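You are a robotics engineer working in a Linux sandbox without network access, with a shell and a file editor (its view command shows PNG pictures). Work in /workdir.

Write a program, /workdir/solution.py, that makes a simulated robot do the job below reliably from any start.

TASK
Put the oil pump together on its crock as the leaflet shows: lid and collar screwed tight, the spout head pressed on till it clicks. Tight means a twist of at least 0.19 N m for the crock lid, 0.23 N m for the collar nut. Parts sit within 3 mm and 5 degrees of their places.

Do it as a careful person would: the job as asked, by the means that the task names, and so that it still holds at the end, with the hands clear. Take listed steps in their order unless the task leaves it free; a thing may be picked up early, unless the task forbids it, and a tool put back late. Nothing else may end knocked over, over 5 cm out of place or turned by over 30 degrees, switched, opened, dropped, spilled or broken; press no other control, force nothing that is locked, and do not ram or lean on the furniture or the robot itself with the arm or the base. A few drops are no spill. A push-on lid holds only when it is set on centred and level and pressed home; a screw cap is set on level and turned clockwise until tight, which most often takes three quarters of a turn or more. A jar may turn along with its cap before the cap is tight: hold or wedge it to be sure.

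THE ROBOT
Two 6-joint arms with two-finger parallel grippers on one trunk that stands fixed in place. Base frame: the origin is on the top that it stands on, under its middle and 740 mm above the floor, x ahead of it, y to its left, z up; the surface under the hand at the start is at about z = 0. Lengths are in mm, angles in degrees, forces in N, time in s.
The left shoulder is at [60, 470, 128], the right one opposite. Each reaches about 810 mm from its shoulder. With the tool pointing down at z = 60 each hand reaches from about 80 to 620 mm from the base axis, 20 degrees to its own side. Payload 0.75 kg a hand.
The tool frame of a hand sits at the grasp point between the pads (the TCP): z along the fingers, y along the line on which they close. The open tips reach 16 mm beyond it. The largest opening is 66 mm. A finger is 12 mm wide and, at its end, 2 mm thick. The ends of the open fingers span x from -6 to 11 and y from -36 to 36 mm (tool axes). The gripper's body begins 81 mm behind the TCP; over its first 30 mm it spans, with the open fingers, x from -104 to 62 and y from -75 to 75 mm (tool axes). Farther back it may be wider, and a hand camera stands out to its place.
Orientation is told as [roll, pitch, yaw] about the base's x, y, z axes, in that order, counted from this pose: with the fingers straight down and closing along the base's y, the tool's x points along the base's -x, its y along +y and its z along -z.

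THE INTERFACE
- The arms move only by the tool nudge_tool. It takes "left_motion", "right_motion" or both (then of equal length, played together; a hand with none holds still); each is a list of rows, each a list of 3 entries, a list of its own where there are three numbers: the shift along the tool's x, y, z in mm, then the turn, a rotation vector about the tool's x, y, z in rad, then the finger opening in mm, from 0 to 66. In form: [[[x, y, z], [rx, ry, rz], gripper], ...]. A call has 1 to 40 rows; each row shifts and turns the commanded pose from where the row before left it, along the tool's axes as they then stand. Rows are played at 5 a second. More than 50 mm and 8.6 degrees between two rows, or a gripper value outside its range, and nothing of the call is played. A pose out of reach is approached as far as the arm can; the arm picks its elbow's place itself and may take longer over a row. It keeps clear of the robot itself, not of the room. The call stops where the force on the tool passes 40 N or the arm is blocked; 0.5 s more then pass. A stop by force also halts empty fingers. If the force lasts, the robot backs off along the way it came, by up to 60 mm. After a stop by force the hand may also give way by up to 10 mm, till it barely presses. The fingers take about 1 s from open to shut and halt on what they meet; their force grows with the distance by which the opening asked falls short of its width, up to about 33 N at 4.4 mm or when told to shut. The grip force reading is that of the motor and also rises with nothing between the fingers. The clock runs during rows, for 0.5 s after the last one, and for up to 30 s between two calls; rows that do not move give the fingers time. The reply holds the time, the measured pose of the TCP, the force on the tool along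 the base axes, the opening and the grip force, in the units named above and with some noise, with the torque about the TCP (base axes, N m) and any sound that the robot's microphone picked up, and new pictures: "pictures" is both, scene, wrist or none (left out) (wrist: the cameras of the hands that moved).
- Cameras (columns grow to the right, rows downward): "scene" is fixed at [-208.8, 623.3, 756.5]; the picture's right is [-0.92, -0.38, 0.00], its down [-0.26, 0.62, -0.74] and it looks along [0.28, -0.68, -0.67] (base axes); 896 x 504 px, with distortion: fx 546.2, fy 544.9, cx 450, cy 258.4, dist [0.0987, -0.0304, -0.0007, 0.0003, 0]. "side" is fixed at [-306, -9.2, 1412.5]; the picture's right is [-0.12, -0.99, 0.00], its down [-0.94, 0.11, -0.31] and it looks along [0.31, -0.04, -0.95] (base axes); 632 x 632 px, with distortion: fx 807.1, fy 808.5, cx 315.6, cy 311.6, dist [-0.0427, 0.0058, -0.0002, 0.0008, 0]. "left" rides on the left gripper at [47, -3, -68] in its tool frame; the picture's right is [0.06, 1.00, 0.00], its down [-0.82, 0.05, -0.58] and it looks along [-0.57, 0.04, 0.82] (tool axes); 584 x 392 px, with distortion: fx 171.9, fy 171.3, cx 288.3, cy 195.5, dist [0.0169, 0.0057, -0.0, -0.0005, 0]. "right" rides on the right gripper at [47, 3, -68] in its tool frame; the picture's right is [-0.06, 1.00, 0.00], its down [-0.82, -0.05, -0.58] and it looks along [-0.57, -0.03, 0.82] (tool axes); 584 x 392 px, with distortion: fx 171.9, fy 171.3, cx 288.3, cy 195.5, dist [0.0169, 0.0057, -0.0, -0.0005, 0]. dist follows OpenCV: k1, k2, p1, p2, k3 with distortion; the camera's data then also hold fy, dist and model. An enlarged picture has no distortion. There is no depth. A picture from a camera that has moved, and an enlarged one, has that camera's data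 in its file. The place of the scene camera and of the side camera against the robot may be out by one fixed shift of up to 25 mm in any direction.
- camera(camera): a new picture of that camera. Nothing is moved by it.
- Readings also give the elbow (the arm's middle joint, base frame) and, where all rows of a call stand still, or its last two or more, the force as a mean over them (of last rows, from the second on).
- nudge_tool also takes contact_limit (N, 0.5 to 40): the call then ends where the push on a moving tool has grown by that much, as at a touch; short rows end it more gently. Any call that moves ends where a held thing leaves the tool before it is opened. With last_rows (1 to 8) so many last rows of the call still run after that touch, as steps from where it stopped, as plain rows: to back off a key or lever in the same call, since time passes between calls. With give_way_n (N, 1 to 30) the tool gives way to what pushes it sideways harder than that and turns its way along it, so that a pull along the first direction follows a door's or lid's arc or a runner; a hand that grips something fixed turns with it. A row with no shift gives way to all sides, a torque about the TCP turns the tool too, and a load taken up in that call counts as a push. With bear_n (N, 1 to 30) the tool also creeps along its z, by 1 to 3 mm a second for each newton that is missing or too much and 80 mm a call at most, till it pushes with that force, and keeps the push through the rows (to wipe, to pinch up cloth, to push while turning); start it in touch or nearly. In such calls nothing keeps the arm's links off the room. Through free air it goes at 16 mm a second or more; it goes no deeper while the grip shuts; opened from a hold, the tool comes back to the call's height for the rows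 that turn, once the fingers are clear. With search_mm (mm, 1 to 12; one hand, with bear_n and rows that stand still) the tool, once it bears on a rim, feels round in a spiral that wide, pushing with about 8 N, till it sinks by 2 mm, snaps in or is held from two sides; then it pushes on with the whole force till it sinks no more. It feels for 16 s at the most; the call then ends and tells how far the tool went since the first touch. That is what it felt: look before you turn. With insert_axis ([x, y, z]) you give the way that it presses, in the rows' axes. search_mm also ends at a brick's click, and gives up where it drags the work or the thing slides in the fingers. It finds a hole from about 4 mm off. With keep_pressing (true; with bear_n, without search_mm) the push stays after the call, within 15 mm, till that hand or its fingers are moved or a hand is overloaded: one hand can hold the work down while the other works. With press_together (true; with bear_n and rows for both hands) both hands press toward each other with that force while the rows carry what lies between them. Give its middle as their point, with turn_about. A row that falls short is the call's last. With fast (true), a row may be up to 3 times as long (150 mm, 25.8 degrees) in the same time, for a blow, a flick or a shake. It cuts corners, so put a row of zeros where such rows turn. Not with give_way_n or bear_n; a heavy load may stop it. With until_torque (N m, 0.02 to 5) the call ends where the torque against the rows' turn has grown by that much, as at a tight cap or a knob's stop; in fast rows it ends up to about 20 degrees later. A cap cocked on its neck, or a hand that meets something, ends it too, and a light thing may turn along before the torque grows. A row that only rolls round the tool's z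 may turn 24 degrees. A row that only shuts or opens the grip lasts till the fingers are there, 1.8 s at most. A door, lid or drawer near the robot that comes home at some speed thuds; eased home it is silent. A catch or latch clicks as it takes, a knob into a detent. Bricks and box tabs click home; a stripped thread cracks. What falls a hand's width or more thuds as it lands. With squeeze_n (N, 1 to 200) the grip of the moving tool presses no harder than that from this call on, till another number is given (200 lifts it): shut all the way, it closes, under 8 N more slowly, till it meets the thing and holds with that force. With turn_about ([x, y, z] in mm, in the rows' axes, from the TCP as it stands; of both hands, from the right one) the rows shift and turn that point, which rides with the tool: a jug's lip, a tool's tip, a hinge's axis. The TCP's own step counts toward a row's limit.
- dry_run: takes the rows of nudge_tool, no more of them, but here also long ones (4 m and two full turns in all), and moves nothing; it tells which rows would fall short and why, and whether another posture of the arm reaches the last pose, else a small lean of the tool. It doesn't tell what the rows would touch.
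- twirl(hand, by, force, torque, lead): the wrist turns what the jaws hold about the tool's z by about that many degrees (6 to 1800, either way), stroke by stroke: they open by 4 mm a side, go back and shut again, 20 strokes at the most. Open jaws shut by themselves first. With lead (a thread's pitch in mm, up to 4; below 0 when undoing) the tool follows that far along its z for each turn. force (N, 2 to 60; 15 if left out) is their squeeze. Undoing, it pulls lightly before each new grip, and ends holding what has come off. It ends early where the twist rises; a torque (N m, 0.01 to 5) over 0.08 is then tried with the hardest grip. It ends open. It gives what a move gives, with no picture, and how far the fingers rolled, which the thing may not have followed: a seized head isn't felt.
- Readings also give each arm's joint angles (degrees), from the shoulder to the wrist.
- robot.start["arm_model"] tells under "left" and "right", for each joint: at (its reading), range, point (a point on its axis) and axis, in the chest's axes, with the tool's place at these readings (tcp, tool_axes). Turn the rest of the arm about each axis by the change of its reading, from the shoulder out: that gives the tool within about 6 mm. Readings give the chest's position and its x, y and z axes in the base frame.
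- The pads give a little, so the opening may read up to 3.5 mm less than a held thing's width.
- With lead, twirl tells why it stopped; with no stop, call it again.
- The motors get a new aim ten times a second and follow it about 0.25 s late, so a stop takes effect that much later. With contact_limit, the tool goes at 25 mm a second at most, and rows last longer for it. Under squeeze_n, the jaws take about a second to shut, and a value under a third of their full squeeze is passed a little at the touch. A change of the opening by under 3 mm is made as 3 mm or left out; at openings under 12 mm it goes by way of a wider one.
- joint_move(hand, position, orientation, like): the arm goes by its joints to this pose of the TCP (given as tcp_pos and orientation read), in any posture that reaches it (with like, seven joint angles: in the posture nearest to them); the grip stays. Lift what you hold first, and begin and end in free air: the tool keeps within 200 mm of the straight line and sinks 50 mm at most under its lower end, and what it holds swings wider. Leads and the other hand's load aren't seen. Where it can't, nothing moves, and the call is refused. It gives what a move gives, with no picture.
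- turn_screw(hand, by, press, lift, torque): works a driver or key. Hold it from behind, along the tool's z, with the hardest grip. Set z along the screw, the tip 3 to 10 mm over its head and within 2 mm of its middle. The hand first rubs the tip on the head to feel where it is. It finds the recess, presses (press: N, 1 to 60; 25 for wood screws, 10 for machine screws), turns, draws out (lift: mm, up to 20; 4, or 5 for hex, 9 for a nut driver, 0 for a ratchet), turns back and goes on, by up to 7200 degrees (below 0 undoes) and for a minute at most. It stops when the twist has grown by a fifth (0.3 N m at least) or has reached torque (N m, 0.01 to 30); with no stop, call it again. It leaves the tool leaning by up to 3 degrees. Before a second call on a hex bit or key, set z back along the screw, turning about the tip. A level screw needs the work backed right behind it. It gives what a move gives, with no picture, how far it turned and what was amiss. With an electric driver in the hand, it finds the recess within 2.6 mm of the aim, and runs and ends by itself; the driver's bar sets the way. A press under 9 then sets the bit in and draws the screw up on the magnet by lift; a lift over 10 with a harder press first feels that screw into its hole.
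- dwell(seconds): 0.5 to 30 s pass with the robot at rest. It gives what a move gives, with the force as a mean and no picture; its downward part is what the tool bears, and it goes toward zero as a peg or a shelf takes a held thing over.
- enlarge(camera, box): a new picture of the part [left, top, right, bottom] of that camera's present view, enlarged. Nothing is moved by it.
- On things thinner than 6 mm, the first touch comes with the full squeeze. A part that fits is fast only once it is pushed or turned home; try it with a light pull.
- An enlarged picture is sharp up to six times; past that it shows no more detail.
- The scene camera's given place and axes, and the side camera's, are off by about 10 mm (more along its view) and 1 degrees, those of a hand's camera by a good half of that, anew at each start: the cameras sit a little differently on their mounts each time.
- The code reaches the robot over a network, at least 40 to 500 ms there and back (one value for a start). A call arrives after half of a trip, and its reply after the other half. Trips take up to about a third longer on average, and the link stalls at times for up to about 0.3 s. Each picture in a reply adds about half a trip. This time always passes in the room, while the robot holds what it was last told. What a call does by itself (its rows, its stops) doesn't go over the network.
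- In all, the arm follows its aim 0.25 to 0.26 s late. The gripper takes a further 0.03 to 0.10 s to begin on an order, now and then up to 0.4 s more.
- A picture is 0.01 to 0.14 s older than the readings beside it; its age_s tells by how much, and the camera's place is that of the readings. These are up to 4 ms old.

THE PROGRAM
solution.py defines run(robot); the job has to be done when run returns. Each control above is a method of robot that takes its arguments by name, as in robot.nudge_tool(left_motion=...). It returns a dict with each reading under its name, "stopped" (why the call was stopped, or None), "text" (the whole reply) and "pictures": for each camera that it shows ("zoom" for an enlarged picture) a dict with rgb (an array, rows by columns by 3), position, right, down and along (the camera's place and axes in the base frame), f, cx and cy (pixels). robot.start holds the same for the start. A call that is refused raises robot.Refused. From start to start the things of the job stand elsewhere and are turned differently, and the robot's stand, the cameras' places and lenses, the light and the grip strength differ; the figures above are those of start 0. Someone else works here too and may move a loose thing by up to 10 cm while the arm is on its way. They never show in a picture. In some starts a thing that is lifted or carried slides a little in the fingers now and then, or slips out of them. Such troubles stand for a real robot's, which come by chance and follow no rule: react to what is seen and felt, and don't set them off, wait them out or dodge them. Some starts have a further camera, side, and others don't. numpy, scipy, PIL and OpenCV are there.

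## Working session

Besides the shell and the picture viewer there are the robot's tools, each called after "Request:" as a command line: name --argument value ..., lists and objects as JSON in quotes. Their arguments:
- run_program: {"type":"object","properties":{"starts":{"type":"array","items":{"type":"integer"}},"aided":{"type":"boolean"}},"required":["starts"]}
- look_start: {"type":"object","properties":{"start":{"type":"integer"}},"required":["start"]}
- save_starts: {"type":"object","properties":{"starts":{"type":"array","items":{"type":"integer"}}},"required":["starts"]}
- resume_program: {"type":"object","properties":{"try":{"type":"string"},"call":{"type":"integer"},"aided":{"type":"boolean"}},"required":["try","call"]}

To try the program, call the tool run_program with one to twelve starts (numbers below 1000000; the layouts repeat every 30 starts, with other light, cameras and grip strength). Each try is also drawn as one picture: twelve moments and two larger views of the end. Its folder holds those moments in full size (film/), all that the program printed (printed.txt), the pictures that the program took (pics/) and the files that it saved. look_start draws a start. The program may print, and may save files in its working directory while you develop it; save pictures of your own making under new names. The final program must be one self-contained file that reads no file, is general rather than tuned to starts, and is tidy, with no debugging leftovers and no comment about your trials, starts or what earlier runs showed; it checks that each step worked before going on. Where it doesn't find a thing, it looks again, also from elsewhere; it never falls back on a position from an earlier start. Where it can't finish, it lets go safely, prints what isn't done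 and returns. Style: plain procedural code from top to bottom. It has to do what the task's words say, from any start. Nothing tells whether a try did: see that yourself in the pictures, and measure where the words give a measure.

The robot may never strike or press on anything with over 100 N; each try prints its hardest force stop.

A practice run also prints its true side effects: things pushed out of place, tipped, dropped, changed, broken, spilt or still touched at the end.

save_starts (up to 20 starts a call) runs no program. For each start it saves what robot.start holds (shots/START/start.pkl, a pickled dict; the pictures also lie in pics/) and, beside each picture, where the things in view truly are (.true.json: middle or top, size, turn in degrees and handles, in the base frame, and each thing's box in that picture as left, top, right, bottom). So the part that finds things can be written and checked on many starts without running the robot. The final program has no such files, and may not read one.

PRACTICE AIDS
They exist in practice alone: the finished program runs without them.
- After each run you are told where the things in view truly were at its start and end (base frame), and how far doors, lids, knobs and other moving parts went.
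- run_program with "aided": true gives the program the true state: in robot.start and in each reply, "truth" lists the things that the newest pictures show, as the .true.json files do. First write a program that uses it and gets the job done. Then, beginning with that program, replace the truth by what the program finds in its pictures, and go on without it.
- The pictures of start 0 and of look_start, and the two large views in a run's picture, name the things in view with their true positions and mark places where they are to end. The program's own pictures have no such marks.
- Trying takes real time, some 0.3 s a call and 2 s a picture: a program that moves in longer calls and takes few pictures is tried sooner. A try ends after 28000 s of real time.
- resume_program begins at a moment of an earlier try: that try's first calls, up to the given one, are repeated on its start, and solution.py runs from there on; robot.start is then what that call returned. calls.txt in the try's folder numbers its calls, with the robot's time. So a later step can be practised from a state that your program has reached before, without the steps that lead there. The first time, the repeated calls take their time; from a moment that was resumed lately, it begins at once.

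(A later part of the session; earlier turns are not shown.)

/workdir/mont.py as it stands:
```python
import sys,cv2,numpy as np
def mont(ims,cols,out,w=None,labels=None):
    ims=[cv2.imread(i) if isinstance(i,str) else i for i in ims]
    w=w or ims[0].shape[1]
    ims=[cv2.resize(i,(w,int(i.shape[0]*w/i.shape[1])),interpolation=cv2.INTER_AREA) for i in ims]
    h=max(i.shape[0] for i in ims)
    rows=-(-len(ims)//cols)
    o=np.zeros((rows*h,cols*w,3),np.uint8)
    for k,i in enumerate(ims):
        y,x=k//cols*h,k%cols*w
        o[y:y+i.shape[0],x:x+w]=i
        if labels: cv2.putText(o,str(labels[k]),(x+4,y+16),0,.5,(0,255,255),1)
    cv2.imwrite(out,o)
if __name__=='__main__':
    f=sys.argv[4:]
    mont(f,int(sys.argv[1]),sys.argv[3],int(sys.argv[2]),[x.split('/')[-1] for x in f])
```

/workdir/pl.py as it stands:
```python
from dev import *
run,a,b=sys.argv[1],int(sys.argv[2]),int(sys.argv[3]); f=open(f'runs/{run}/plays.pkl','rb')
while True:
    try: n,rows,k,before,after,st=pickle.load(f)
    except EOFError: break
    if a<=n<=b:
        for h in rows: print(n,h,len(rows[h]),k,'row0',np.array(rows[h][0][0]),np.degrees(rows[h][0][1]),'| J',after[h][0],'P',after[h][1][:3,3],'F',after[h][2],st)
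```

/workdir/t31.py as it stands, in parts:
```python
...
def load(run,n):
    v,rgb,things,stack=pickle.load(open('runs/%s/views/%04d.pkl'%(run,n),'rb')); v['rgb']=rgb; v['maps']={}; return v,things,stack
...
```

```bash
cd /workdir && cat pics.py; python pics.py 2 048_start320 628 634 734 738; sed -n 700,735p runs/048_start320/trace.txt | grep -v "(fit)" | cut -c1-220; sed -n 587,720p runs/048_start326/trace.txt | grep -v -E "\(fit\)|score" | cut -c1-250
```

```text
import sys,cv2
from mont import mont
ims=[]; run=None
for a in sys.argv[2:]:
    if '_' in a: run=a; continue
    ims.append(cv2.resize(cv2.imread('runs/%s/s/%04d.jpg'%(run,int(a))),(584,392)))
c=int(sys.argv[1]); mont(ims,c,'v/a.png',min(584,1760//c))
[714]   score spout 1 0.96 [ 171.8 -242.4   46.9] tilt 173 sunk 3.8
[716]   settle 2 [ -0.6  -0.2 -18. ] -> [ 0.1  0.1  0.   0.4 -1.3 -1.2]
[722]   glide True 78->46 now 44.5 lag [ 0.8  0.5 -0.1 -0.5  0.9 -1.4] lat 1.0 Fz [3, 4, 4, 4, 4, 1]
[725]   glide True 46->38 now 38.4 lag [ 0.7 -0.   0.4] lat 0.8 Fz [4, 5, 4]
[725]   settle 0 [ 0.7  0.2 -0.4] -> [-0.2  0.3  0.1  0.7  0.2 -0.4]
[726]   grip 0 -> 42.5 24.5
[730]   glide True 38->62 now 61.1 lag [ 0.1  1.8 -1.2  0.7] lat 1.5 Fz [-5, -8, -7, -6]
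[733]   settle 2 [-0.2 -0.6 16.5] -> [ 0.9 -0.   0.1 -0.9  0.3  1.2]
[734]   fit spout [-0.1 -0.3 -0.2 -0.8  0.1  0.3] 0.78 at [166.    4.  217.2]
[734]   fit crock+lid+barrel+rod+collar [ 0.   0.  -0.  -4.5 -3.6 -0.6] 0.75 at [187.3 -21.7 132.9]
[734]   fit rod [-0.3 -0.6 -0.   0.2 -0.1  0.7] 0.44 at [187.1 -21.6 106.6]
[744]   settle 10 [ 22.2 -26.2   7.9] -> [ 0.9 -0.2 -0.2 -0.1  0.5 -0.2]
[745]   fit spout [-0.1  0.   0.2 -0.   0.  -0.1] 0.83 at [188.3 -23.3 209.1]
[747]   settle 2 [-0.1  0.5 -0.2] -> [ 0.3 -0.1  0.   0.2  0.5  0.8]
[753]   glide True 209->194 now 193.8 lag [-0.3  3.4  1.3 -1.2  0.8 -0.4] lat 1.9 Fz [6, 0, 2, 8, 7, 10]
[755]   glide False 194->191 now 192.9 lag [2.4] lat 0.3 Fz [13, 8]
[756]   bear 8 [186.7 -19.9 221. ] [0.7 2.1 9.3] False
[757]   bear 11 [186.9 -20.1 220.8] [ 1.6  8.6 17.4] False
[758]   bear 14 [186.8 -20.2 220.5] [ 0.3  2.1 17.1] False
[759]    !! None heard: snap
[759]   bear 17 [186.7 -19.6 216.2] [ 0.7  4.8 22.7] True
[760]   bear 1 [186.7 -20.3 216.3] [-1.3 -4.3  7.1] True
[761]   grip 66 -> 66.0 0.1
[762]   lift_off 35 from 212.1 by 32.0
[764]   fit crock+lid+barrel+rod+collar [-0.  -0.  -0.   1.   2.7 -4.5] 0.51 at [188.3 -19.  128.8]
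[764]   fit crock+lid+barrel+rod+collar+spout [ 0.1  0.  -0.   1.   2.5 -3.6] 0.65 at [188.4 -19.7 183.7]
[764]   fit spout [-0.1  0.5  1.2 -0.   2.3  4.9] 0.78 at [188.3 -21.5 187.3]
[764]   fit spout [-0.1  0.4  1.2 -0.   2.3  0.9] 0.78 at [188.3 -21.5 187.3]
[764]   fit crock+lid+barrel+rod+collar [ 0.  -0.   0.   0.4  3.6 -4.2] 0.53 at [188.8 -16.1 128.4]
[764]   fit crock+lid+barrel+rod+collar [-0.   0.  -0.   0.4  2.  -2.4] 0.54 at [188.8 -16.  130.2]
[764]   fit crock+lid+barrel+rod+collar [ 0.  -0.   0.   2.   3.4 -5.6] 0.54 at [188.8 -16.3 127. ]
[764]   on_stack spout True [ 0.  -0.5 -0.3 -0.5 -5.6 10.4]
[764]   truth spout [159.0, -23.0, 201.0] yaw -91.0 tilt 1 [184.0, 218.0] {}
[767]   settle 2 [  0.6  -2.8 -13.7] -> [0.1 0.1 0.1 0.7 0.3 2.5]
[777]   glide True 246->216 now 215.3 lag [ 0.7  0.4 -0.9 -1.6 -0.6 -0.4 -0.1 -0.2  0.5 -0.5] lat 1.1 Fz [-1, 5, 5, 6, 5, 6, 5, 5, 3, 5]
[777]   settle 0 [0.2 0.4 0.5] -> [0.2 0.  0.1 0.2 0.4 0.5]
[536] ===== spout
[538]   fit spout [ 0.  -0.   0.   0.7 -1.1 -0. ] 0.92 at [ 50.3 331.2  16.9]
[539] plan spout left price 59.9 straight depth 11 lean 96 tilt 19 7 59.4 [ 103.1  -13.6  150.2   -5.4   62.4 -166. ] 0.9s
[540] plan spout right NONE
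[542]   fit spout [ 0.  -0.   0.   1.   2.6  0.2] 0.89 at [ 51.2 334.   16.7]
[544]   settle 2 [  5.6  -1.7 -18.3] -> [ 0.2 -0.4 -0.4 -0.5  1.  -0.3]
[550]   glide True 68->38 now 38.3 lag [-0.3  0.2  0.5 -0.7  0.4 -0.1] lat 1.9 Fz [4, 4, 5, 3, 4, 5]
[553]   glide True 38->31 now 30.0 lag [ 0.2 -0.3 -0.8] lat 0.8 Fz [3, 5, 0]
[553]   settle 0 [-0.7  0.4  0.8] -> [-0.2 -0.2 -0.2 -0.7  0.4  0.8]
[554]   grip 0 -> 34.5 26.1
[558]   glide True 30->54 now 53.1 lag [-0.5  0.5  0.6  0.5] lat 1.8 Fz [-8, -10, -12, -12]
[559]    !! None left hand out of reach, approached as far as the arm can: row 11 (row 11: joint 6 at its end (1 is at the shoulder); short by 16.0 mm and 5.0 degrees)
[559]   EXC Mishap('the left hand did not get where it was sent (None)')
[559]   truth spout [83.0, 334.0, 250.0] yaw 180.0 tilt 90 [218.0, 282.0] {}
[559]   truth crock [197.0, -26.0, 54.0] yaw -101.0 tilt 0 [0.0, 108.0] {}
[564]   glide True 267->297 now 296.7 lag [ 0.3 -0.3 -0.7 -0.1  0.4] lat 1.0 Fz [-6, -7, -6, -5, -6]
[566]   fit spout [ 3.2 11.  -1.2 -2.6  0.7  1. ] 0.78 at [ 49.3 331.2  64.1]
[575]   settle 9 [ -4.8 -15.5   1.5] -> [-2.   0.8 -0.2 -0.2 -2.6 -0.3]
[576]    !! None left hand out of reach, approached as far as the arm can: row 1 (row 1: the arm would meet the robot's body; short by 8.0 mm and 1.0 degrees)
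[577]   glide False 48->24 now 56.6 lag [ 8.5 20.5] lat 1.0 Fz [5, -9]
[578]   grip 59.4 -> 59.2 0.1
[583]   glide True 68->98 now 97.7 lag [ 0.3  0.6 -0.2  0.6  0.3] lat 7.6 Fz [-3, -5, -6, -7, -6]
[583] KEPT w_spout_583
[583] ===== spout
[585]   fit spout [-0.   0.  -0.  -3.3 -3.2 -0. ] 0.62 at [ 47.6 328.4  56.6]
[586]   fit spout [-0.  -0.   0.  -4.3 -0.  -0. ] 0.59 at [ 42.6 363.6  42. ]
[586]   fit spout [-0.   0.  -0.  -1.3  0.7 -0. ] 0.60 at [ 47.1 331.8  37.1]
[594]   fit spout [ 0.   0.   0.   0.5 -0.2 -0. ] 0.89 at [ 60.3 323.2  20.9]
[595] plan spout left price 39.7 straight depth 11 lean 96 tilt 28 24.5 66 [114.1 -11.1 150.4 -15.2  65.8  28.5] 1.6s
[596] plan spout right NONE
[598]   fit spout [ 0.  -0.   0.   1.   1.1  0. ] 0.91 at [ 61.3 324.7  17.5]
[600]   settle 2 [ -3.7   2.5 -18.2] -> [-0.   0.2 -0.3  0.4 -0.5 -0.7]
[606]   glide True 67->39 now 38.1 lag [-0.6 -0.3  0.7  0.4  0.5 -0.9] lat 1.2 Fz [4, 4, 4, 4, 4, 5]
[609]   glide True 39->32 now 31.0 lag [-0.4  0.6 -0.7] lat 1.3 Fz [4, 4, 2]
[609]   settle 0 [0.  0.3 0.7] -> [ 0.1 -0.  -0.5  0.   0.3  0.7]
[610]   grip 0 -> 42.1 25.9
[614]   glide True 31->55 now 54.7 lag [ 1.1  0.  -0.8  0.1] lat 1.9 Fz [-7, -9, -7, -7]
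[616]   settle 1 [ 1.4  1.  14.4] -> [-0.2  0.2 -0.2  1.8 -0.2  0.4]
[617]   fit spout [ 2.2  0.5  0.5 -0.1  0.3  0.1] 0.76 at [182.2 -53.5 216.1]
[617]   fit crock+lid+barrel+rod+collar [-0.  -0.  -0.   2.2 -0.   1.6] 0.70 at [203.6 -24.1 134.4]
[617]   fit rod [ 0.3  0.6  0.  -0.2  0.5  0.6] 0.66 at [203.8 -24.6 108. ]
[621]   settle 4 [20.3 29.5  6.3] -> [-0.  -0.   0.3  0.5 -0.5 -0.1]
[622]   fit spout [ 0.  -0.1 -0.  -0.   0.1  0. ] 0.80 at [202.7 -23.6 210.1]
[626]   settle 4 [ 0.5 -0.6 -0.2] -> [ 0.   0.2  0.  -0.3  0.3 -0.3]
[632]   glide True 210->195 now 198.8 lag [ 1.5  1.2 -2.4  0.2  2.4  3.8] lat 1.3 Fz [2, 3, 1, 2, 4, 7]
[633]   glide True 195->192 now 194.6 lag [2.3] lat 0.6 Fz [6]
[634]   bear 8 [208.7 -16.6 214.6] [-0.8  1.9 10.7] False
[635]   bear 11 [208.6 -16.6 213.8] [-2.2  3.4 12.8] False
[636]   bear 14 [208.8 -16.1 213.1] [-1.4  2.8 15.3] False
[637]    !! None heard: snap
[637]   bear 17 [208.9 -16.4 208.9] [-0.8  3.2 18.6] True
[638]   bear 1 [208.8 -16.9 209.1] [0.4 0.3 5. ] True
[639]   grip 66 -> 66.0 0.0
[641]   lift_off 35 from 209.2 by 36.3
[643]   fit crock+lid+barrel+rod+collar [-0.  -0.  -0.  -1.1 -0.1  0.4] 0.63 at [202.4 -24.  132.3]
[643]   fit crock+lid+barrel+rod+collar+spout [-0.  -0.1  0.  -0.6  0.7  3.4] 0.56 at [202.6 -23.2 189.4]
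[643]   fit crock+lid+barrel+rod+collar+spout [-0.  -0.  -0.  -1.2 -0.1 -0.6] 0.62 at [202.4 -24.1 193.3]
[643]   fit spout [ 0.3  0.3  2.3  0.5 -0.3  0.7] 0.78 at [202.  -23.8 187.1]
[643]   fit crock+lid+barrel+rod+collar [-0.  -0.  -0.   0.1  0.  -0.4] 0.76 at [202.4 -24.  131.8]
[643]   on_stack spout True [-0.3 -0.3 -0.7 -0.5  0.3  1.2]
[643]   truth spout [167.0, -25.0, 202.0] yaw -92.0 tilt 0 [185.0, 219.0] {}
[643]   truth spout [167.0, -25.0, 202.0] yaw -92.0 tilt 0 [185.0, 219.0] {}
[643]   truth crock [197.0, -26.0, 54.0] yaw -101.0 tilt 0 [0.0, 108.0] {}
[644]    !! stopped in row 13 (left hand): the arm was blocked; the commanded pose is now the measured one stops so far: 1 | stopped in row 13 (left hand): the arm was blocked; the commanded pose is now the measured one
[645]    !! None left hand out of reach, approached as far as the arm can: row 2 (row 2: joint 3, 5 at its end (1 is at the shoulder); short by 31.0 mm and 1.0 degrees) | stops so far: 1
[646]    !! None left hand out of reach, approached as far as the arm can: row 2 (row 2: joint 3, 5 at its end (1 is at the shoulder); short by 31.0 mm and 1.0 degrees) | stops so far: 1
[647]    !! None left hand out of reach, approached as far as the arm can: row 2 (row 2: joint 3, 5 at its end (1 is at the shoulder); short by 31.0 mm and 1.0 degrees) | stops so far: 1
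[648]    !! None left hand out of reach, approached as far as the arm can: row 2 (row 2: joint 3, 5 at its end (1 is at the shoulder); short by 31.0 mm and 1.0 degrees) | stops so far: 1
[649]    !! None left hand out of reach, approached as far as the arm can: row 2 (row 2: joint 3, 5 at its end (1 is at the shoulder); short by 31.0 mm and 1.0 degrees) | stops so far: 1[ WARN:0@0.021] global loadsave.cpp:275 findDecoder imread_('runs/048_start320/s/0738.jpg'): can't open/read file: check file path/integrity
Traceback (most recent call last):
  File "/workdir/pics.py", line 6, in <module>
    ims.append(cv2.resize(cv2.imread('runs/%s/s/%04d.jpg'%(run,int(a))),(584,392)))
               ~~~~~~~~~~^^^^^^^^^^^^^^^^^^^^^^^^^^^^^^^^^^^^^^^^^^^^^^^^^^^^^^^^^
cv2.error: OpenCV(4.12.0) /io/opencv/modules/imgproc/src/resize.cpp:4208: error: (-215:Assertion failed) !ssize.empty() in function 'resize'
```

View /workdir/v/a.png

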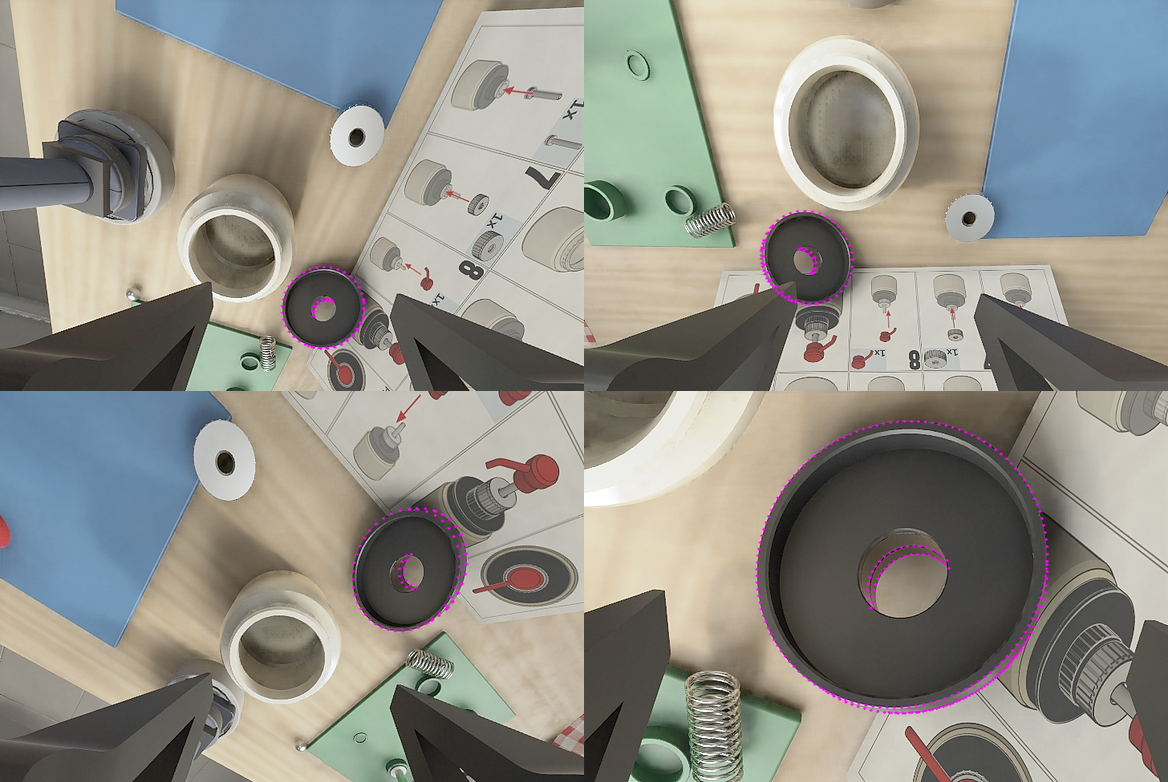

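```bash
cd /workdir && python pics.py 2 048_start320 628 634 734 745 && python pl.py 048_start326 558 560 && python pl.py 048_start326 641 646
```

```text
558 left 2 {} row0 [-3.7 -1.5 -5.5] [-0.  -0.2 -0.1] | J [ 102.8  -18.7  148.3   -4.9   69.  -166.2] P [ 47.  341.4  51.4] F [ -2.1  -7.  -12.2] None
559 left 38 {} row0 [ -6.7  -3.3 -22.4] [0.2 0.  0.1] | J [  96.   -28.4  111.9   -2.2  115.3 -175.1] P [ 52.1 326.8 265. ] F [ 1.1  4.7 -5.2] None
560 left 2 {} row0 [-1.6 -0.4 -7. ] [-0.   0.4  0. ] | J [  95.9  -28.3  110.7   -2.1  116.1 -175.1] P [ 51.6 326.  270.7] F [-0.3  3.6 -6. ] None
641 left 4 {} row0 [7.2 0.8 0.7] [-0.1  0.6  0.7] | J [ 51.6  20.8 103.1 105.9  78.7  54.6] P [206.6 -18.1 242.7] F [ 3.6 -4.6 -6. ] None
642 left 31 {} row0 [30.5  0.5  3.5] [-0.5 -0.1 -0.1] | J [ 74.2  39.1  21.3   0.4 116.9   0.6] P [196.4 -16.9 272.6] F [ 2.2 -9.5  8.8] None
644 left 13 {} row0 [-0. -0.  0.] [ 0. -0. -0.] | J [ 56.9  31.5  21.6  -0.4 116.7   4.1] P [324.7  66.2 336.3] F [ 3.8 -6.4  7.5] stopped in row 13 (left hand): the arm was blocked; the commanded pose is now the measured one
645 left 12 {} row0 [-0. -0.  0.] [ 0. -0. -0.] | J [ 56.9  31.4  21.7  -0.4 116.6   4.1] P [324.7  66.3 336.3] F [ 3.6 -6.   6.8] None
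646 left 12 {} row0 [-0. -0.  0.] [ 0. -0. -0.] | J [ 56.9  31.5  21.6  -0.4 116.7   4.1] P [324.7  66.3 336.4] F [ 2.6 -5.5  6.9] None
```

View /workdir/v/a.png

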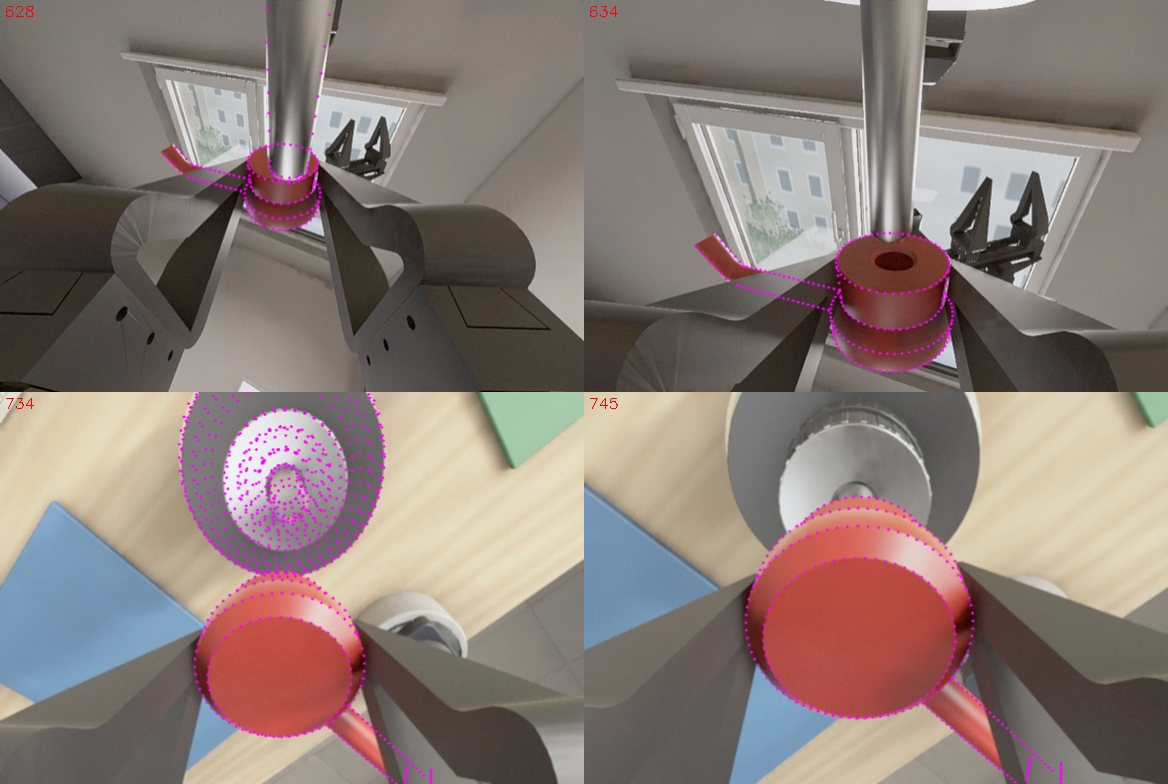

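View /workdir/runs/048_start326/film.png

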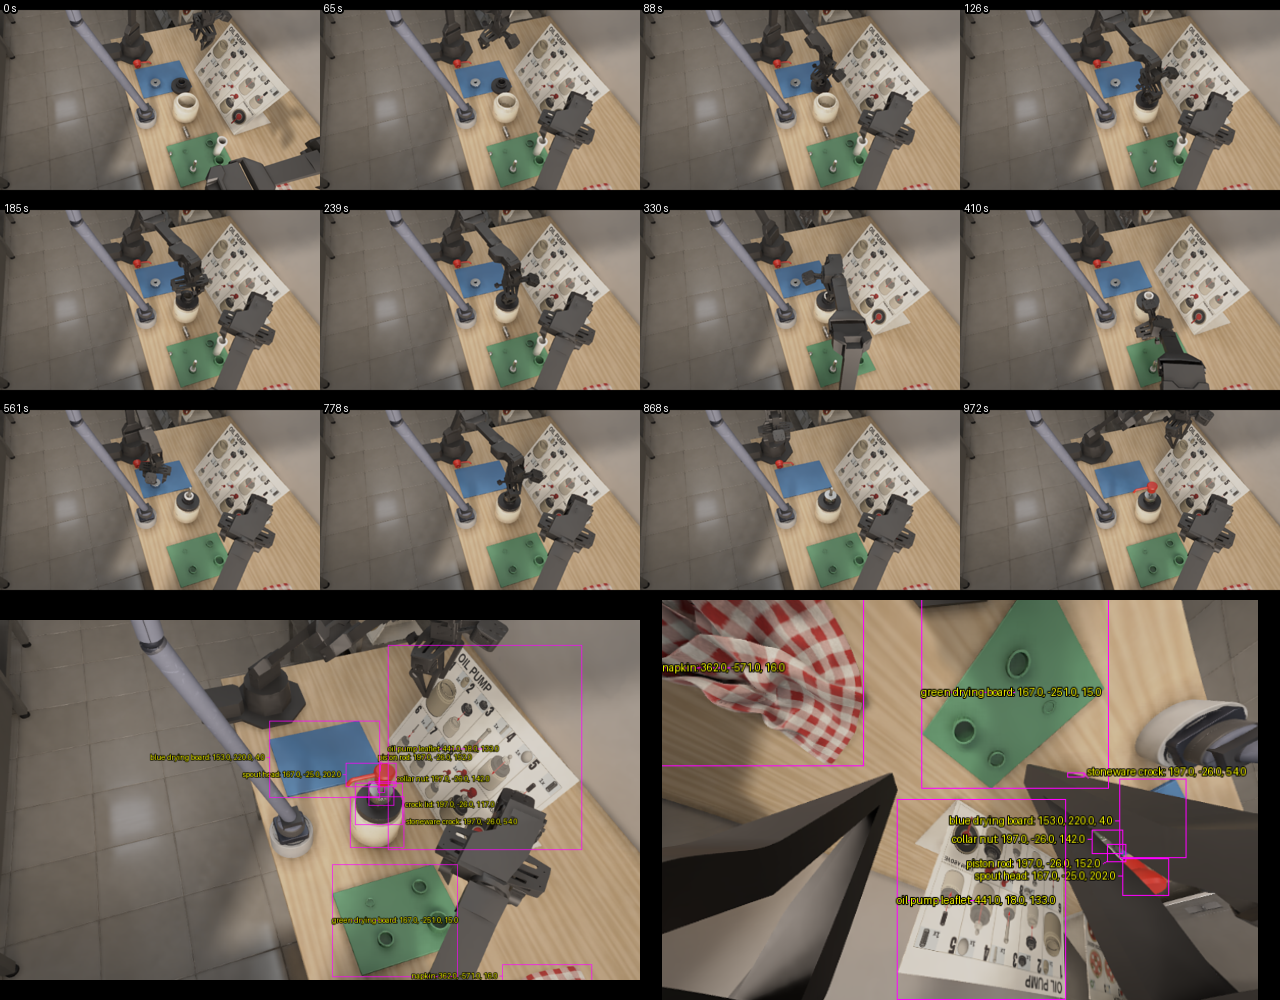

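```bash
cd /workdir && python - <<'E'
from dev import *
w,T,sc,n=pickle.load(open('runs/048_start326/w_spout_536.pkl','rb'))
for a in w['arms'].values(): print(a['limits'].tolist(),a['links'],a['crook'],a['offsets'])
E
awk '/===== spring/{p=1} /===== rod/{p=0} p' runs/048_start322/trace.txt | grep -v -E "\(fit\)|score|settle" | cut -c1-210 | head -150
```

```text
[[-175.0, 175.0], [-104.0, 70.0], [2.0, 178.0], [-175.0, 175.0], [-105.0, 126.0], [-175.0, 175.0]] [305.9 300.1 199.7] 11.21363340054695 [-0.4 -0.3 -0.3 -0.5  0.1  0.3]
[[-175.0, 175.0], [-104.0, 70.0], [2.0, 178.0], [-175.0, 175.0], [-105.0, 126.0], [-175.0, 175.0]] [305.9 300.  199.7] 11.224838117662463 [-1.  -0.5 -0.1  2.2  0.1 -2.3]
[267] ===== spring
[269]   coil 1.02 [ 321.6 -178.3   11.5] tilt 90 yaw 2
[269]   fit spring [ 0.  -0.  -0.  -0.   2.8 -0. ] 0.63 at [ 319.6 -177.2   -0. ]
[270] plan spring right price 20.4 straight depth 11 lean 72 tilt 18 44 47 [ 58.2  11.  120.9 -23.2  41.2  71.2] 3.4s
[272]   coil 0.80 [ 327.5 -178.5   11.5] tilt 90 yaw -0
[272]   fit spring [-0.  -0.   0.  -4.8  1.9 -0.1] 0.68 at [ 309.4 -176.6   -0.1]
[280]   glide True 61->30 now 30.1 lag [-1.   2.   0.4 -0.5  1.2 -0.1] lat 1.5 Fz [2, 4, 3, 3, 3, 4]
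[283]   glide True 30->23 now 22.4 lag [-1.8 -0.2 -0.5] lat 2.8 Fz [2, 1, 2]
[285]   grip 0 -> 22.0 19.1
[289]   glide True 23->47 now 45.5 lag [ 1.   0.5 -1.5  1.2] lat 1.4 Fz [-7, -7, -6, -7]
[293]   fit spring [ 0.2 -1.2  0.  -0.  -0.5 -3.4] 0.68 at [173.4 -10.3 161.8]
[293]   fit crock+lid+barrel [-0.  -0.  -0.  -0.8  0.4  0.9] 0.76 at [194.2 -20.8  30.3]
[293]   fit barrel [-0.   0.   0.  -0.2 -0.1  0.7] 0.66 at [194.4 -20.8  31. ]
[296]   fit spring [ 0.  -1.4  0.  -0.  -0.4 -3.4] 0.72 at [193.6 -21.  157. ]
[296]   fit barrel [ 0.   0.  -0.  -0.2 -0.1 -1. ] 0.66 at [194.7 -20.7  30.1]
[304]   glide True 157->142 now 146.1 lag [ 0.8  2.8  0.8 -0.3  1.9  4.1] lat 2.6 Fz [2, 2, 3, 4, 6, 8]
[306]   glide False 142->113 now 141.5 lag [5.5 8.9] lat 10.1 Fz [11, 4]
[310]   glide True 189->213 now 211.9 lag [ 5.9  6.7 -1.2  0.7] lat 2.4 Fz [-3, -6, -5, -7]
[314]   fit spring [-0.8 -0.8 -0.  -0.  -1.4 -3. ] 0.62 at [171.7 -10.1 166.4]
[314]   fit crock+lid+barrel [ 0.   0.  -0.  -0.4 -0.7 -1.7] 0.68 at [193.8 -21.6  28.6]
[314]   fit barrel [-0.   0.  -0.  -0.9  0.3  2. ] 0.66 at [194.7 -21.9  30.6]
[317]   fit spring [ 0.1 -0.5 -0.   0.  -1.5 -2.9] 0.67 at [194.1 -22.1 158.4]
[317]   fit barrel [-0.   0.  -0.  -0.2  0.2 -0.1] 0.67 at [194.8 -22.   30.5]
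[325]   glide True 157->142 now 145.6 lag [-0.5  1.5  0.5  0.   0.6  3.1] lat 1.6 Fz [0, 2, 2, 3, 3, 6]
[327]   glide False 142->114 now 143.4 lag [ 5.7 10.3] lat 5.0 Fz [12, 1]
[331]   glide True 190->213 now 212.1 lag [5.4 4.1 0.1 0.4] lat 1.1 Fz [-4, -6, -6, -6]
[335]   fit spring [-1.8 -0.9 -0.  -0.  -0.7 -3.4] 0.64 at [172.4 -11.6 162.9]
[335]   fit crock+lid+barrel [ 0.   0.  -0.  -0.2 -0.4 -2.2] 0.67 at [193.6 -21.9  26.4]
[335]   fit barrel [ 0.  -0.  -0.  -0.7  0.2  1.9] 0.48 at [194.3 -22.1  28.3]
[338]   fit spring [-2.1 -1.5 -0.   0.  -0.8 -3.5] 0.65 at [193.7 -22.3 155.7]
[338]   fit barrel [-0.   0.   0.   1.1 -0.3 -0.7] 0.61 at [193.2 -21.8  27.5]
[349]   glide False 155->140 now 143.5 lag [ 1.5  0.9  2.3 -0.5  1.8  4. ] lat 1.5 Fz [0, 2, 4, 4, 6, 10, 1]
[353]   glide True 191->210 now 211.1 lag [ 4.8  5.2 -0.4 -1.1] lat 1.1 Fz [-2, -7, -6, -3]
[357]   fit spring [-0.3 -0.7 -0.  -0.  -0.6 -3.5] 0.61 at [173.6  -7.5 161.6]
[357]   fit crock+lid+barrel [ 0.   0.  -0.   0.2  0.5  2.5] 0.69 at [193.9 -21.4  28.9]
[357]   fit barrel [-0.   0.  -0.  -0.9  0.4  1.8] 0.66 at [194.8 -21.8  30.7]
[361]   fit spring [-1.9 -2.5 -0.  -0.  -0.7 -2.4] 0.61 at [194.1 -24.5 158.4]
[361]   fit barrel [ 0.   0.   0.   0.4  0.2 -0.5] 0.58 at [194.3 -22.   30.2]
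[364]   fit spring [-1.9 -2.3 -0.  -0.  -0.4 -2.3] 0.60 at [193.5 -21.9 157.3]
[364]   fit barrel [ 0.   0.   0.   0.4 -0.3 -0.1] 0.55 at [193.9 -21.7  30.1]
[370]   glide True 157->142 now 144.4 lag [ 1.9  1.2 -0.8  0.2  0.   2.4] lat 1.2 Fz [2, 4, 3, 3, 4, 5]
[372]   glide False 142->114 now 143.0 lag [ 5.6 10.3] lat 4.3 Fz [11, 1]
[376]   glide True 189->211 now 208.5 lag [ 5.4  4.3 -1.4  2.6] lat 1.2 Fz [-4, -6, -5, -6]
[380]   fit spring [-0.3  0.6  0.   0.  -1.1 -4. ] 0.61 at [172.   -7.9 162.9]
[380]   fit crock+lid+barrel [ 0.   0.   0.   0.2 -0.2 -1.1] 0.66 at [194.1 -21.6  27.8]
[380]   fit barrel [ 0.   0.  -0.  -0.9  0.3  2. ] 0.58 at [195.  -22.   29.9]
[384]   fit spring [-1.2  0.5  0.   0.  -1.6 -4.1] 0.61 at [195.  -23.  156.5]
[384]   fit barrel [-0.   0.   0.  -0.4  0.1  0.6] 0.61 at [195.3 -22.1  30.5]
[394]   glide True 157->142 now 142.4 lag [ 2.   4.  -0.  -0.1 -1.9 -0.1] lat 0.9 Fz [0, 3, 3, 3, 3, 0]
[397]   glide False 142->113 now 137.7 lag [4.5 5.1 9.7] lat 7.4 Fz [6, 10, 1]
[402]   glide True 186->214 now 214.1 lag [ 5.6  4.1  1.8 -0.6 -0.2] lat 2.1 Fz [-2, -6, -6, -6, -4]
[406]   fit spring [-2.  -2.5 -0.  -0.  -1.1 -3.8] 0.52 at [174.8 -11.  162.9]
[406]   fit spring [ 0.9 -1.2  0.  -0.  -1.9 -1.4] 0.57 at [188.4 -17.2 164.6]
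[406]   fit crock+lid+barrel [ 0.   0.  -0.   0.1  0.2 -1.5] 0.68 at [194.2 -21.5  26.4]
[406]   fit barrel [ 0.   0.  -0.  -0.9  0.1  2.5] 0.59 at [195.1 -21.6  28.9]
[415]   fit spring [ 0.5 -1.2  0.  -0.  -1.7 -0.7] 0.49 at [181.7 -15.  162.8]
[415]   fit spring [ 0.4 -1.1  0.  -0.  -1.4 -0.9] 0.52 at [194.2 -22.4 156.7]
[415]   fit spring [ 2.2  1.6 -0.  -0.  -1.4  1.3] 0.58 at [171.6  -7.2 176.7]
[415]   fit barrel [-0.   0.   0.  -0.4  0.1  1.4] 0.62 at [195.4 -21.7  30.4]
[431]   fit spring [ 1.4 -0.1  0.  -0.  -1.6 -4.4] 0.57 at [210.6 -31.3 151.1]
[431]   fit spring [-1.2  0.6 -0.   0.  -1.2 -0.8] 0.61 at [221.6 -39.4 158.5]
[431]   fit spring [-0.6 -3.3 -0.  -0.  -1.2 -1.2] 0.64 at [217.8 -36.6 157. ]
[431]   fit barrel [-0.   0.  -0.   0.6  0.  -0.9] 0.50 at [194.8 -21.7  29.5]
[445]   fit spring [-0.1 -3.6 -0.   0.  -0.9 -3.9] 0.47 at [188.3 -18.1 157. ]
[445]   fit spring [-0.1 -1.8 -0.  -0.  -0.8 -1.1] 0.56 at [200.8 -25.5 155.9]
[445]   fit barrel [ 0.   0.   0.  -0.4  0.2  1. ] 0.61 at [195.3 -21.9  30.4]
[449]   fit spring [ 0.1 -0.   0.   0.  -1.1 -0.2] 0.45 at [182.4 -14.7 165.2]
[449]   fit spring [ 0.5  0.4 -0.  -0.  -0.3  0. ] 0.47 at [182.7 -13.7 165.5]
[449]   fit spring [-0.4 -0.5  0.  -0.  -0.3  1.7] 0.49 at [177.4 -11.2 167.2]
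[449]   fit spring [ 0.8 -1.1  0.  -0.  -1.7 -1. ] 0.52 at [195.2 -22.4 157.5]
[449]   fit spring [ 0.9  0.2 -0.  -0.   0.  -0.7] 0.52 at [177.7 -10.  170. ]
[449]   fit barrel [-0.  -0.  -0.  -0.1  0.   0.1] 0.54 at [195.4 -22.   30.6]
[449]   EXC Mishap('the spring does not keep still in the fingers')
[449]   truth spring [198.0, -26.0, 190.0] yaw -108.0 tilt 158 [160.0, 220.0] {}
[449]   truth crock [187.0, -20.0, 54.0] yaw -90.0 tilt 0 [0.0, 108.0] {}
[454]   glide True 202->232 now 231.7 lag [ 4.9  2.  -0.4 -0.5  0.6] lat 1.7 Fz [-5, -6, -7, -7, -6]
[456]   fit spring [ 1.   2.3 -0.  -0.  -1.4  0.1] 0.54 at [ 347.8 -176.2   71.3]
[456]   fit spring [-1.3  0.1 -0.  -0.   0.2  0.1] 0.56 at [ 347.5 -176.4   73. ]
[456]   fit spring [-2.4 -4.8 -0.   0.  -0.1  0.2] 0.56 at [ 347.2 -178.    86.3]
[456]   fit spring [ 0.  -0.8  0.   0.  -1.4 -1.4] 0.62 at [ 348.5 -177.3   81.9]
[474]   glide True 42->18 now 19.8 lag [1.1 1.4 0.3 2.3] lat 1.6 Fz [0, 2, 4, 3]
[479]   glide False 18->8 now 12.4 lag [0.2 0.5 0.9 2.9 4.9] lat 2.3 Fz [5, 6, 11, 13, 0]
[480]   grip 47 -> 47.1 0.1
[485]   glide True 24->54 now 52.5 lag [ 6.  -0.8  0.5 -1.   1.1] lat 3.4 Fz [-7, -4, -6, -6, -8]
[485] KEPT w_spring_485
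[485] ===== spring
[487]   coil 1.04 [ 317.1 -178.1   15.9] tilt 79 yaw -179
[487]   fit spring [ 0.   0.  -0.   0.1  0.3 -0. ] 0.63 at [ 315.4 -179.7    4.4]
[488] plan spring right price 16.2 straight depth 8 lean 36 tilt 43 44 47 [ 71.2  11.9 130.3 -66.9  44.5 121.8] 3.8s
[490]   coil 0.76 [ 325.  -178.3   11.5] tilt 90 yaw 179
[490]   fit spring [ -0.    0.   -0.  -34.    3.7  -0.1] 0.57 at [ 264.4 -173.3   -0.1]
[498]   glide True 57->33 now 32.8 lag [ 0.2  0.9  0.6  0.2 -0.7 -0.2] lat 1.6 Fz [3, 2, 3, 2, 2, 3]
[501]   glide True 33->27 now 25.9 lag [ 0.7  1.1 -1. ] lat 3.0 Fz [2, 3, 3]
[504]   grip 0 -> 22.0 18.8
[508]   glide True 29->53 now 53.1 lag [3.  1.  0.2 0. ] lat 1.3 Fz [-7, -8, -7, -7]
[512]   fit spring [-2.3 -3.5 -0.  -0.   1.1 -1.3] 0.70 at [217.8 -19.4 160.1]
[512]   fit crock+lid+barrel [ 0.   0.  -0.   0.8 -0.5  3. ] 0.84 at [195.  -22.   29.4]
[512]   fit barrel [ 0.  -0.   0.  -0.8  0.3  0.7] 0.74 at [195.8 -22.3  30.1]
[519]   fit spring [-0.6 -7.3 -0.   0.   0.2 -8.1] 0.77 at [198.2 -22.5 150.5]
[519]   fit barrel [-0.   0.  -0.   0.4 -0.1 -0. ] 0.80 at [195.4 -22.2  30. ]
[522]   fit spring [-0.1  3.   0.   0.   0.5  0.3] 0.68 at [188.6 -21.4 167.1]
[522]   fit barrel [ 0.  -0.   0.  -0.1  0.1  0.8] 0.75 at [195.5 -22.3  30.9]
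[526]   fit spring [ 0.   1.6 -0.   0.  -0.3 -4.4] 0.72 at [196.4 -23.1 152.9]
[526]   fit barrel [ 0.  -0.   0.   0.  -0.2 -0.3] 0.81 at [195.5 -22.1  30.6]
[528]   fit spring [-0.3  5.2  0.   0.   0.3  0.9] 0.70 at [192.1 -21.9 164. ]
[528]   fit barrel [0.  0.  0.  0.3 0.  0.5] 0.82 at [195.3 -22.1  31.1]
[528]   EXC Mishap('the spring does not keep still in the fingers')
[528]   truth spring [188.0, -21.0, 185.0] yaw -86.0 tilt 166 [156.0, 214.0] {}
[528]   truth crock [187.0, -20.0, 54.0] yaw -90.0 tilt 0 [0.0, 108.0] {}
[533]   glide True 213->243 now 243.2 lag [ 0.1  0.3 -3.5 -1.   0.2] lat 1.0 Fz [-5, -6, -6, -7, -7]
[535]   fit spring [ 0.2  3.2 -0.   0.   0.4 -0.6] 0.73 at [ 338.8 -174.4   54.7]
[542]   glide True 41->17 now 16.5 lag [ 1.3 -1.5  1.7 -0.4] lat 1.1 Fz [4, 3, 3, 4]
[548]   glide False 17->7 now 10.1 lag [0.2 0.6 0.3 1.7 3. ] lat 1.3 Fz [4, 3, 3, 7, 13, 0]
[549]   grip 47 -> 47.1 0.1
[554]   glide True 28->58 now 57.6 lag [ 3.9  0.9 -0.1  0.  -0.1] lat 2.0 Fz [-7, -6, -5, -6, -6]
[554] KEPT w_spring_554
[554] ===== spring
[556]   coil 1.02 [ 319.2 -180.    11.5] tilt 90 yaw -179
[556]   fit spring [ 0.  -0.   0.   0.2 -1.5 -0. ] 0.65 at [ 317.4 -183.2   -0. ]
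[557] plan spring right price 25.6 straight depth 11 lean 72 tilt 18 44 47 [ 58.6  10.8 121.2 -23.5  41.7  73.1] 3.6s
[559]   coil 0.84 [ 321.9 -179.9   11.5] tilt 90 yaw -180
[559]   fit spring [ 0.  -0.  -0.  -6.4 -1.5 -0.1] 0.64 at [ 302.8 -180.6   -0.1]
[567]   glide True 61->30 now 28.8 lag [-1.4  0.5 -0.  -1.4  2.2 -1. ] lat 3.9 Fz [3, 3, 2, 2, 4, 2]
[570]   glide True 30->23 now 22.9 lag [-0.5 -0.6 -0.1] lat 1.8 Fz [2, 3, 2]
[571]   grip 0 -> 22.0 19.6
[575]   glide True 23->47 now 46.6 lag [ 1.1 -0.2  0.4  0.5] lat 1.8 Fz [-6, -8, -7, -7]
[576]    !! stopped in row 4 (right hand): the held thing left the tool; the commanded pose is now the measured one stopped in row 4 (right hand): the held thing left the tool; the commanded pose is now the mea
[576]   EXC Mishap('the spring slipped out of the fingers')
[576]   truth spring [298.0, -177.0, 26.0] yaw -85.0 tilt 180 [0.0, 52.0] {}
[576]   truth crock [187.0, -20.0, 54.0] yaw -90.0 tilt 0 [0.0, 108.0] {}
[577]   grip 16.0 -> 16.0 0.0
[578]   lift_off 35 from 129.4 by 27.8
[578] KEPT w_spring_578
[578] ===== spring
[586]   coil 0.33 [ 313.3 -171.    11.5] tilt 90 yaw -137
[586]   fit spring [ 0.  -0.   0.   0.4 -0.1 -0. ] 0.89 at [ 305.  -177.7    0. ]
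[587] plan spring right price 6.7 straight depth 8 lean 0 tilt 0 44 47 [ 50.6  13.4 108.2  -0.1  59.7 -30.7] 2.2s
[589]   coil 0.72 [ 308.1 -167.6   11.5] tilt 90 yaw -108
[589]   fit spring [ 0.  -0.  -0.   0.3  0.7 -0. ] 0.90 at [ 305.4 -177.1   -0.1]
[596]   glide True 92->60 now 60.4 lag [ 1.   1.  -0.3  0.2 -0.2  0.7] lat 1.9 Fz [4, 4, 4, 4, 3, 3]
[599]   glide True 60->52 now 50.8 lag [ 0.5 -1.8 -0.9] lat 1.6 Fz [3, 3, -1]
[601]   grip 0 -> 22.0 19.1
[605]   glide True 53->77 now 76.0 lag [ 3.4  0.5 -0.2  0.6] lat 1.3 Fz [-7, -7, -7, -6]
[609]   fit spring [ 0.  -1.2 -0.  -0.  -0.9  0.4] 0.74 at [205.2   1.2 166. ]
[609]   fit crock+lid+barrel [0.  0.  0.  0.2 0.1 0.6] 0.76 at [195.2 -21.8  29.9]
[609]   fit barrel [-0.   0.   0.  -0.5  0.2 -0.1] 0.70 at [195.7 -22.   29.8]
[616]   fit spring [-0.7 -0.1 -0.   0.  -0.3  0.8] 0.79 at [196.5 -22.7 158.4]
[616]   fit barrel [-0.   0.  -0.   0.   0.3  0.1] 0.76 at [195.7 -22.3  29.9]
[623]   glide True 157->142 now 143.6 lag [ 1.   0.3 -0.7  0.2  0.8  1.7] lat 1.6 Fz [5, 4, 4, 4, 4, 4]
[628]   glide True 142->119 now 118.0 lag [-0.1 -2.   1.8  1.4 -0.9] lat 1.2 Fz [3, 3, 3, 3, 4]
```

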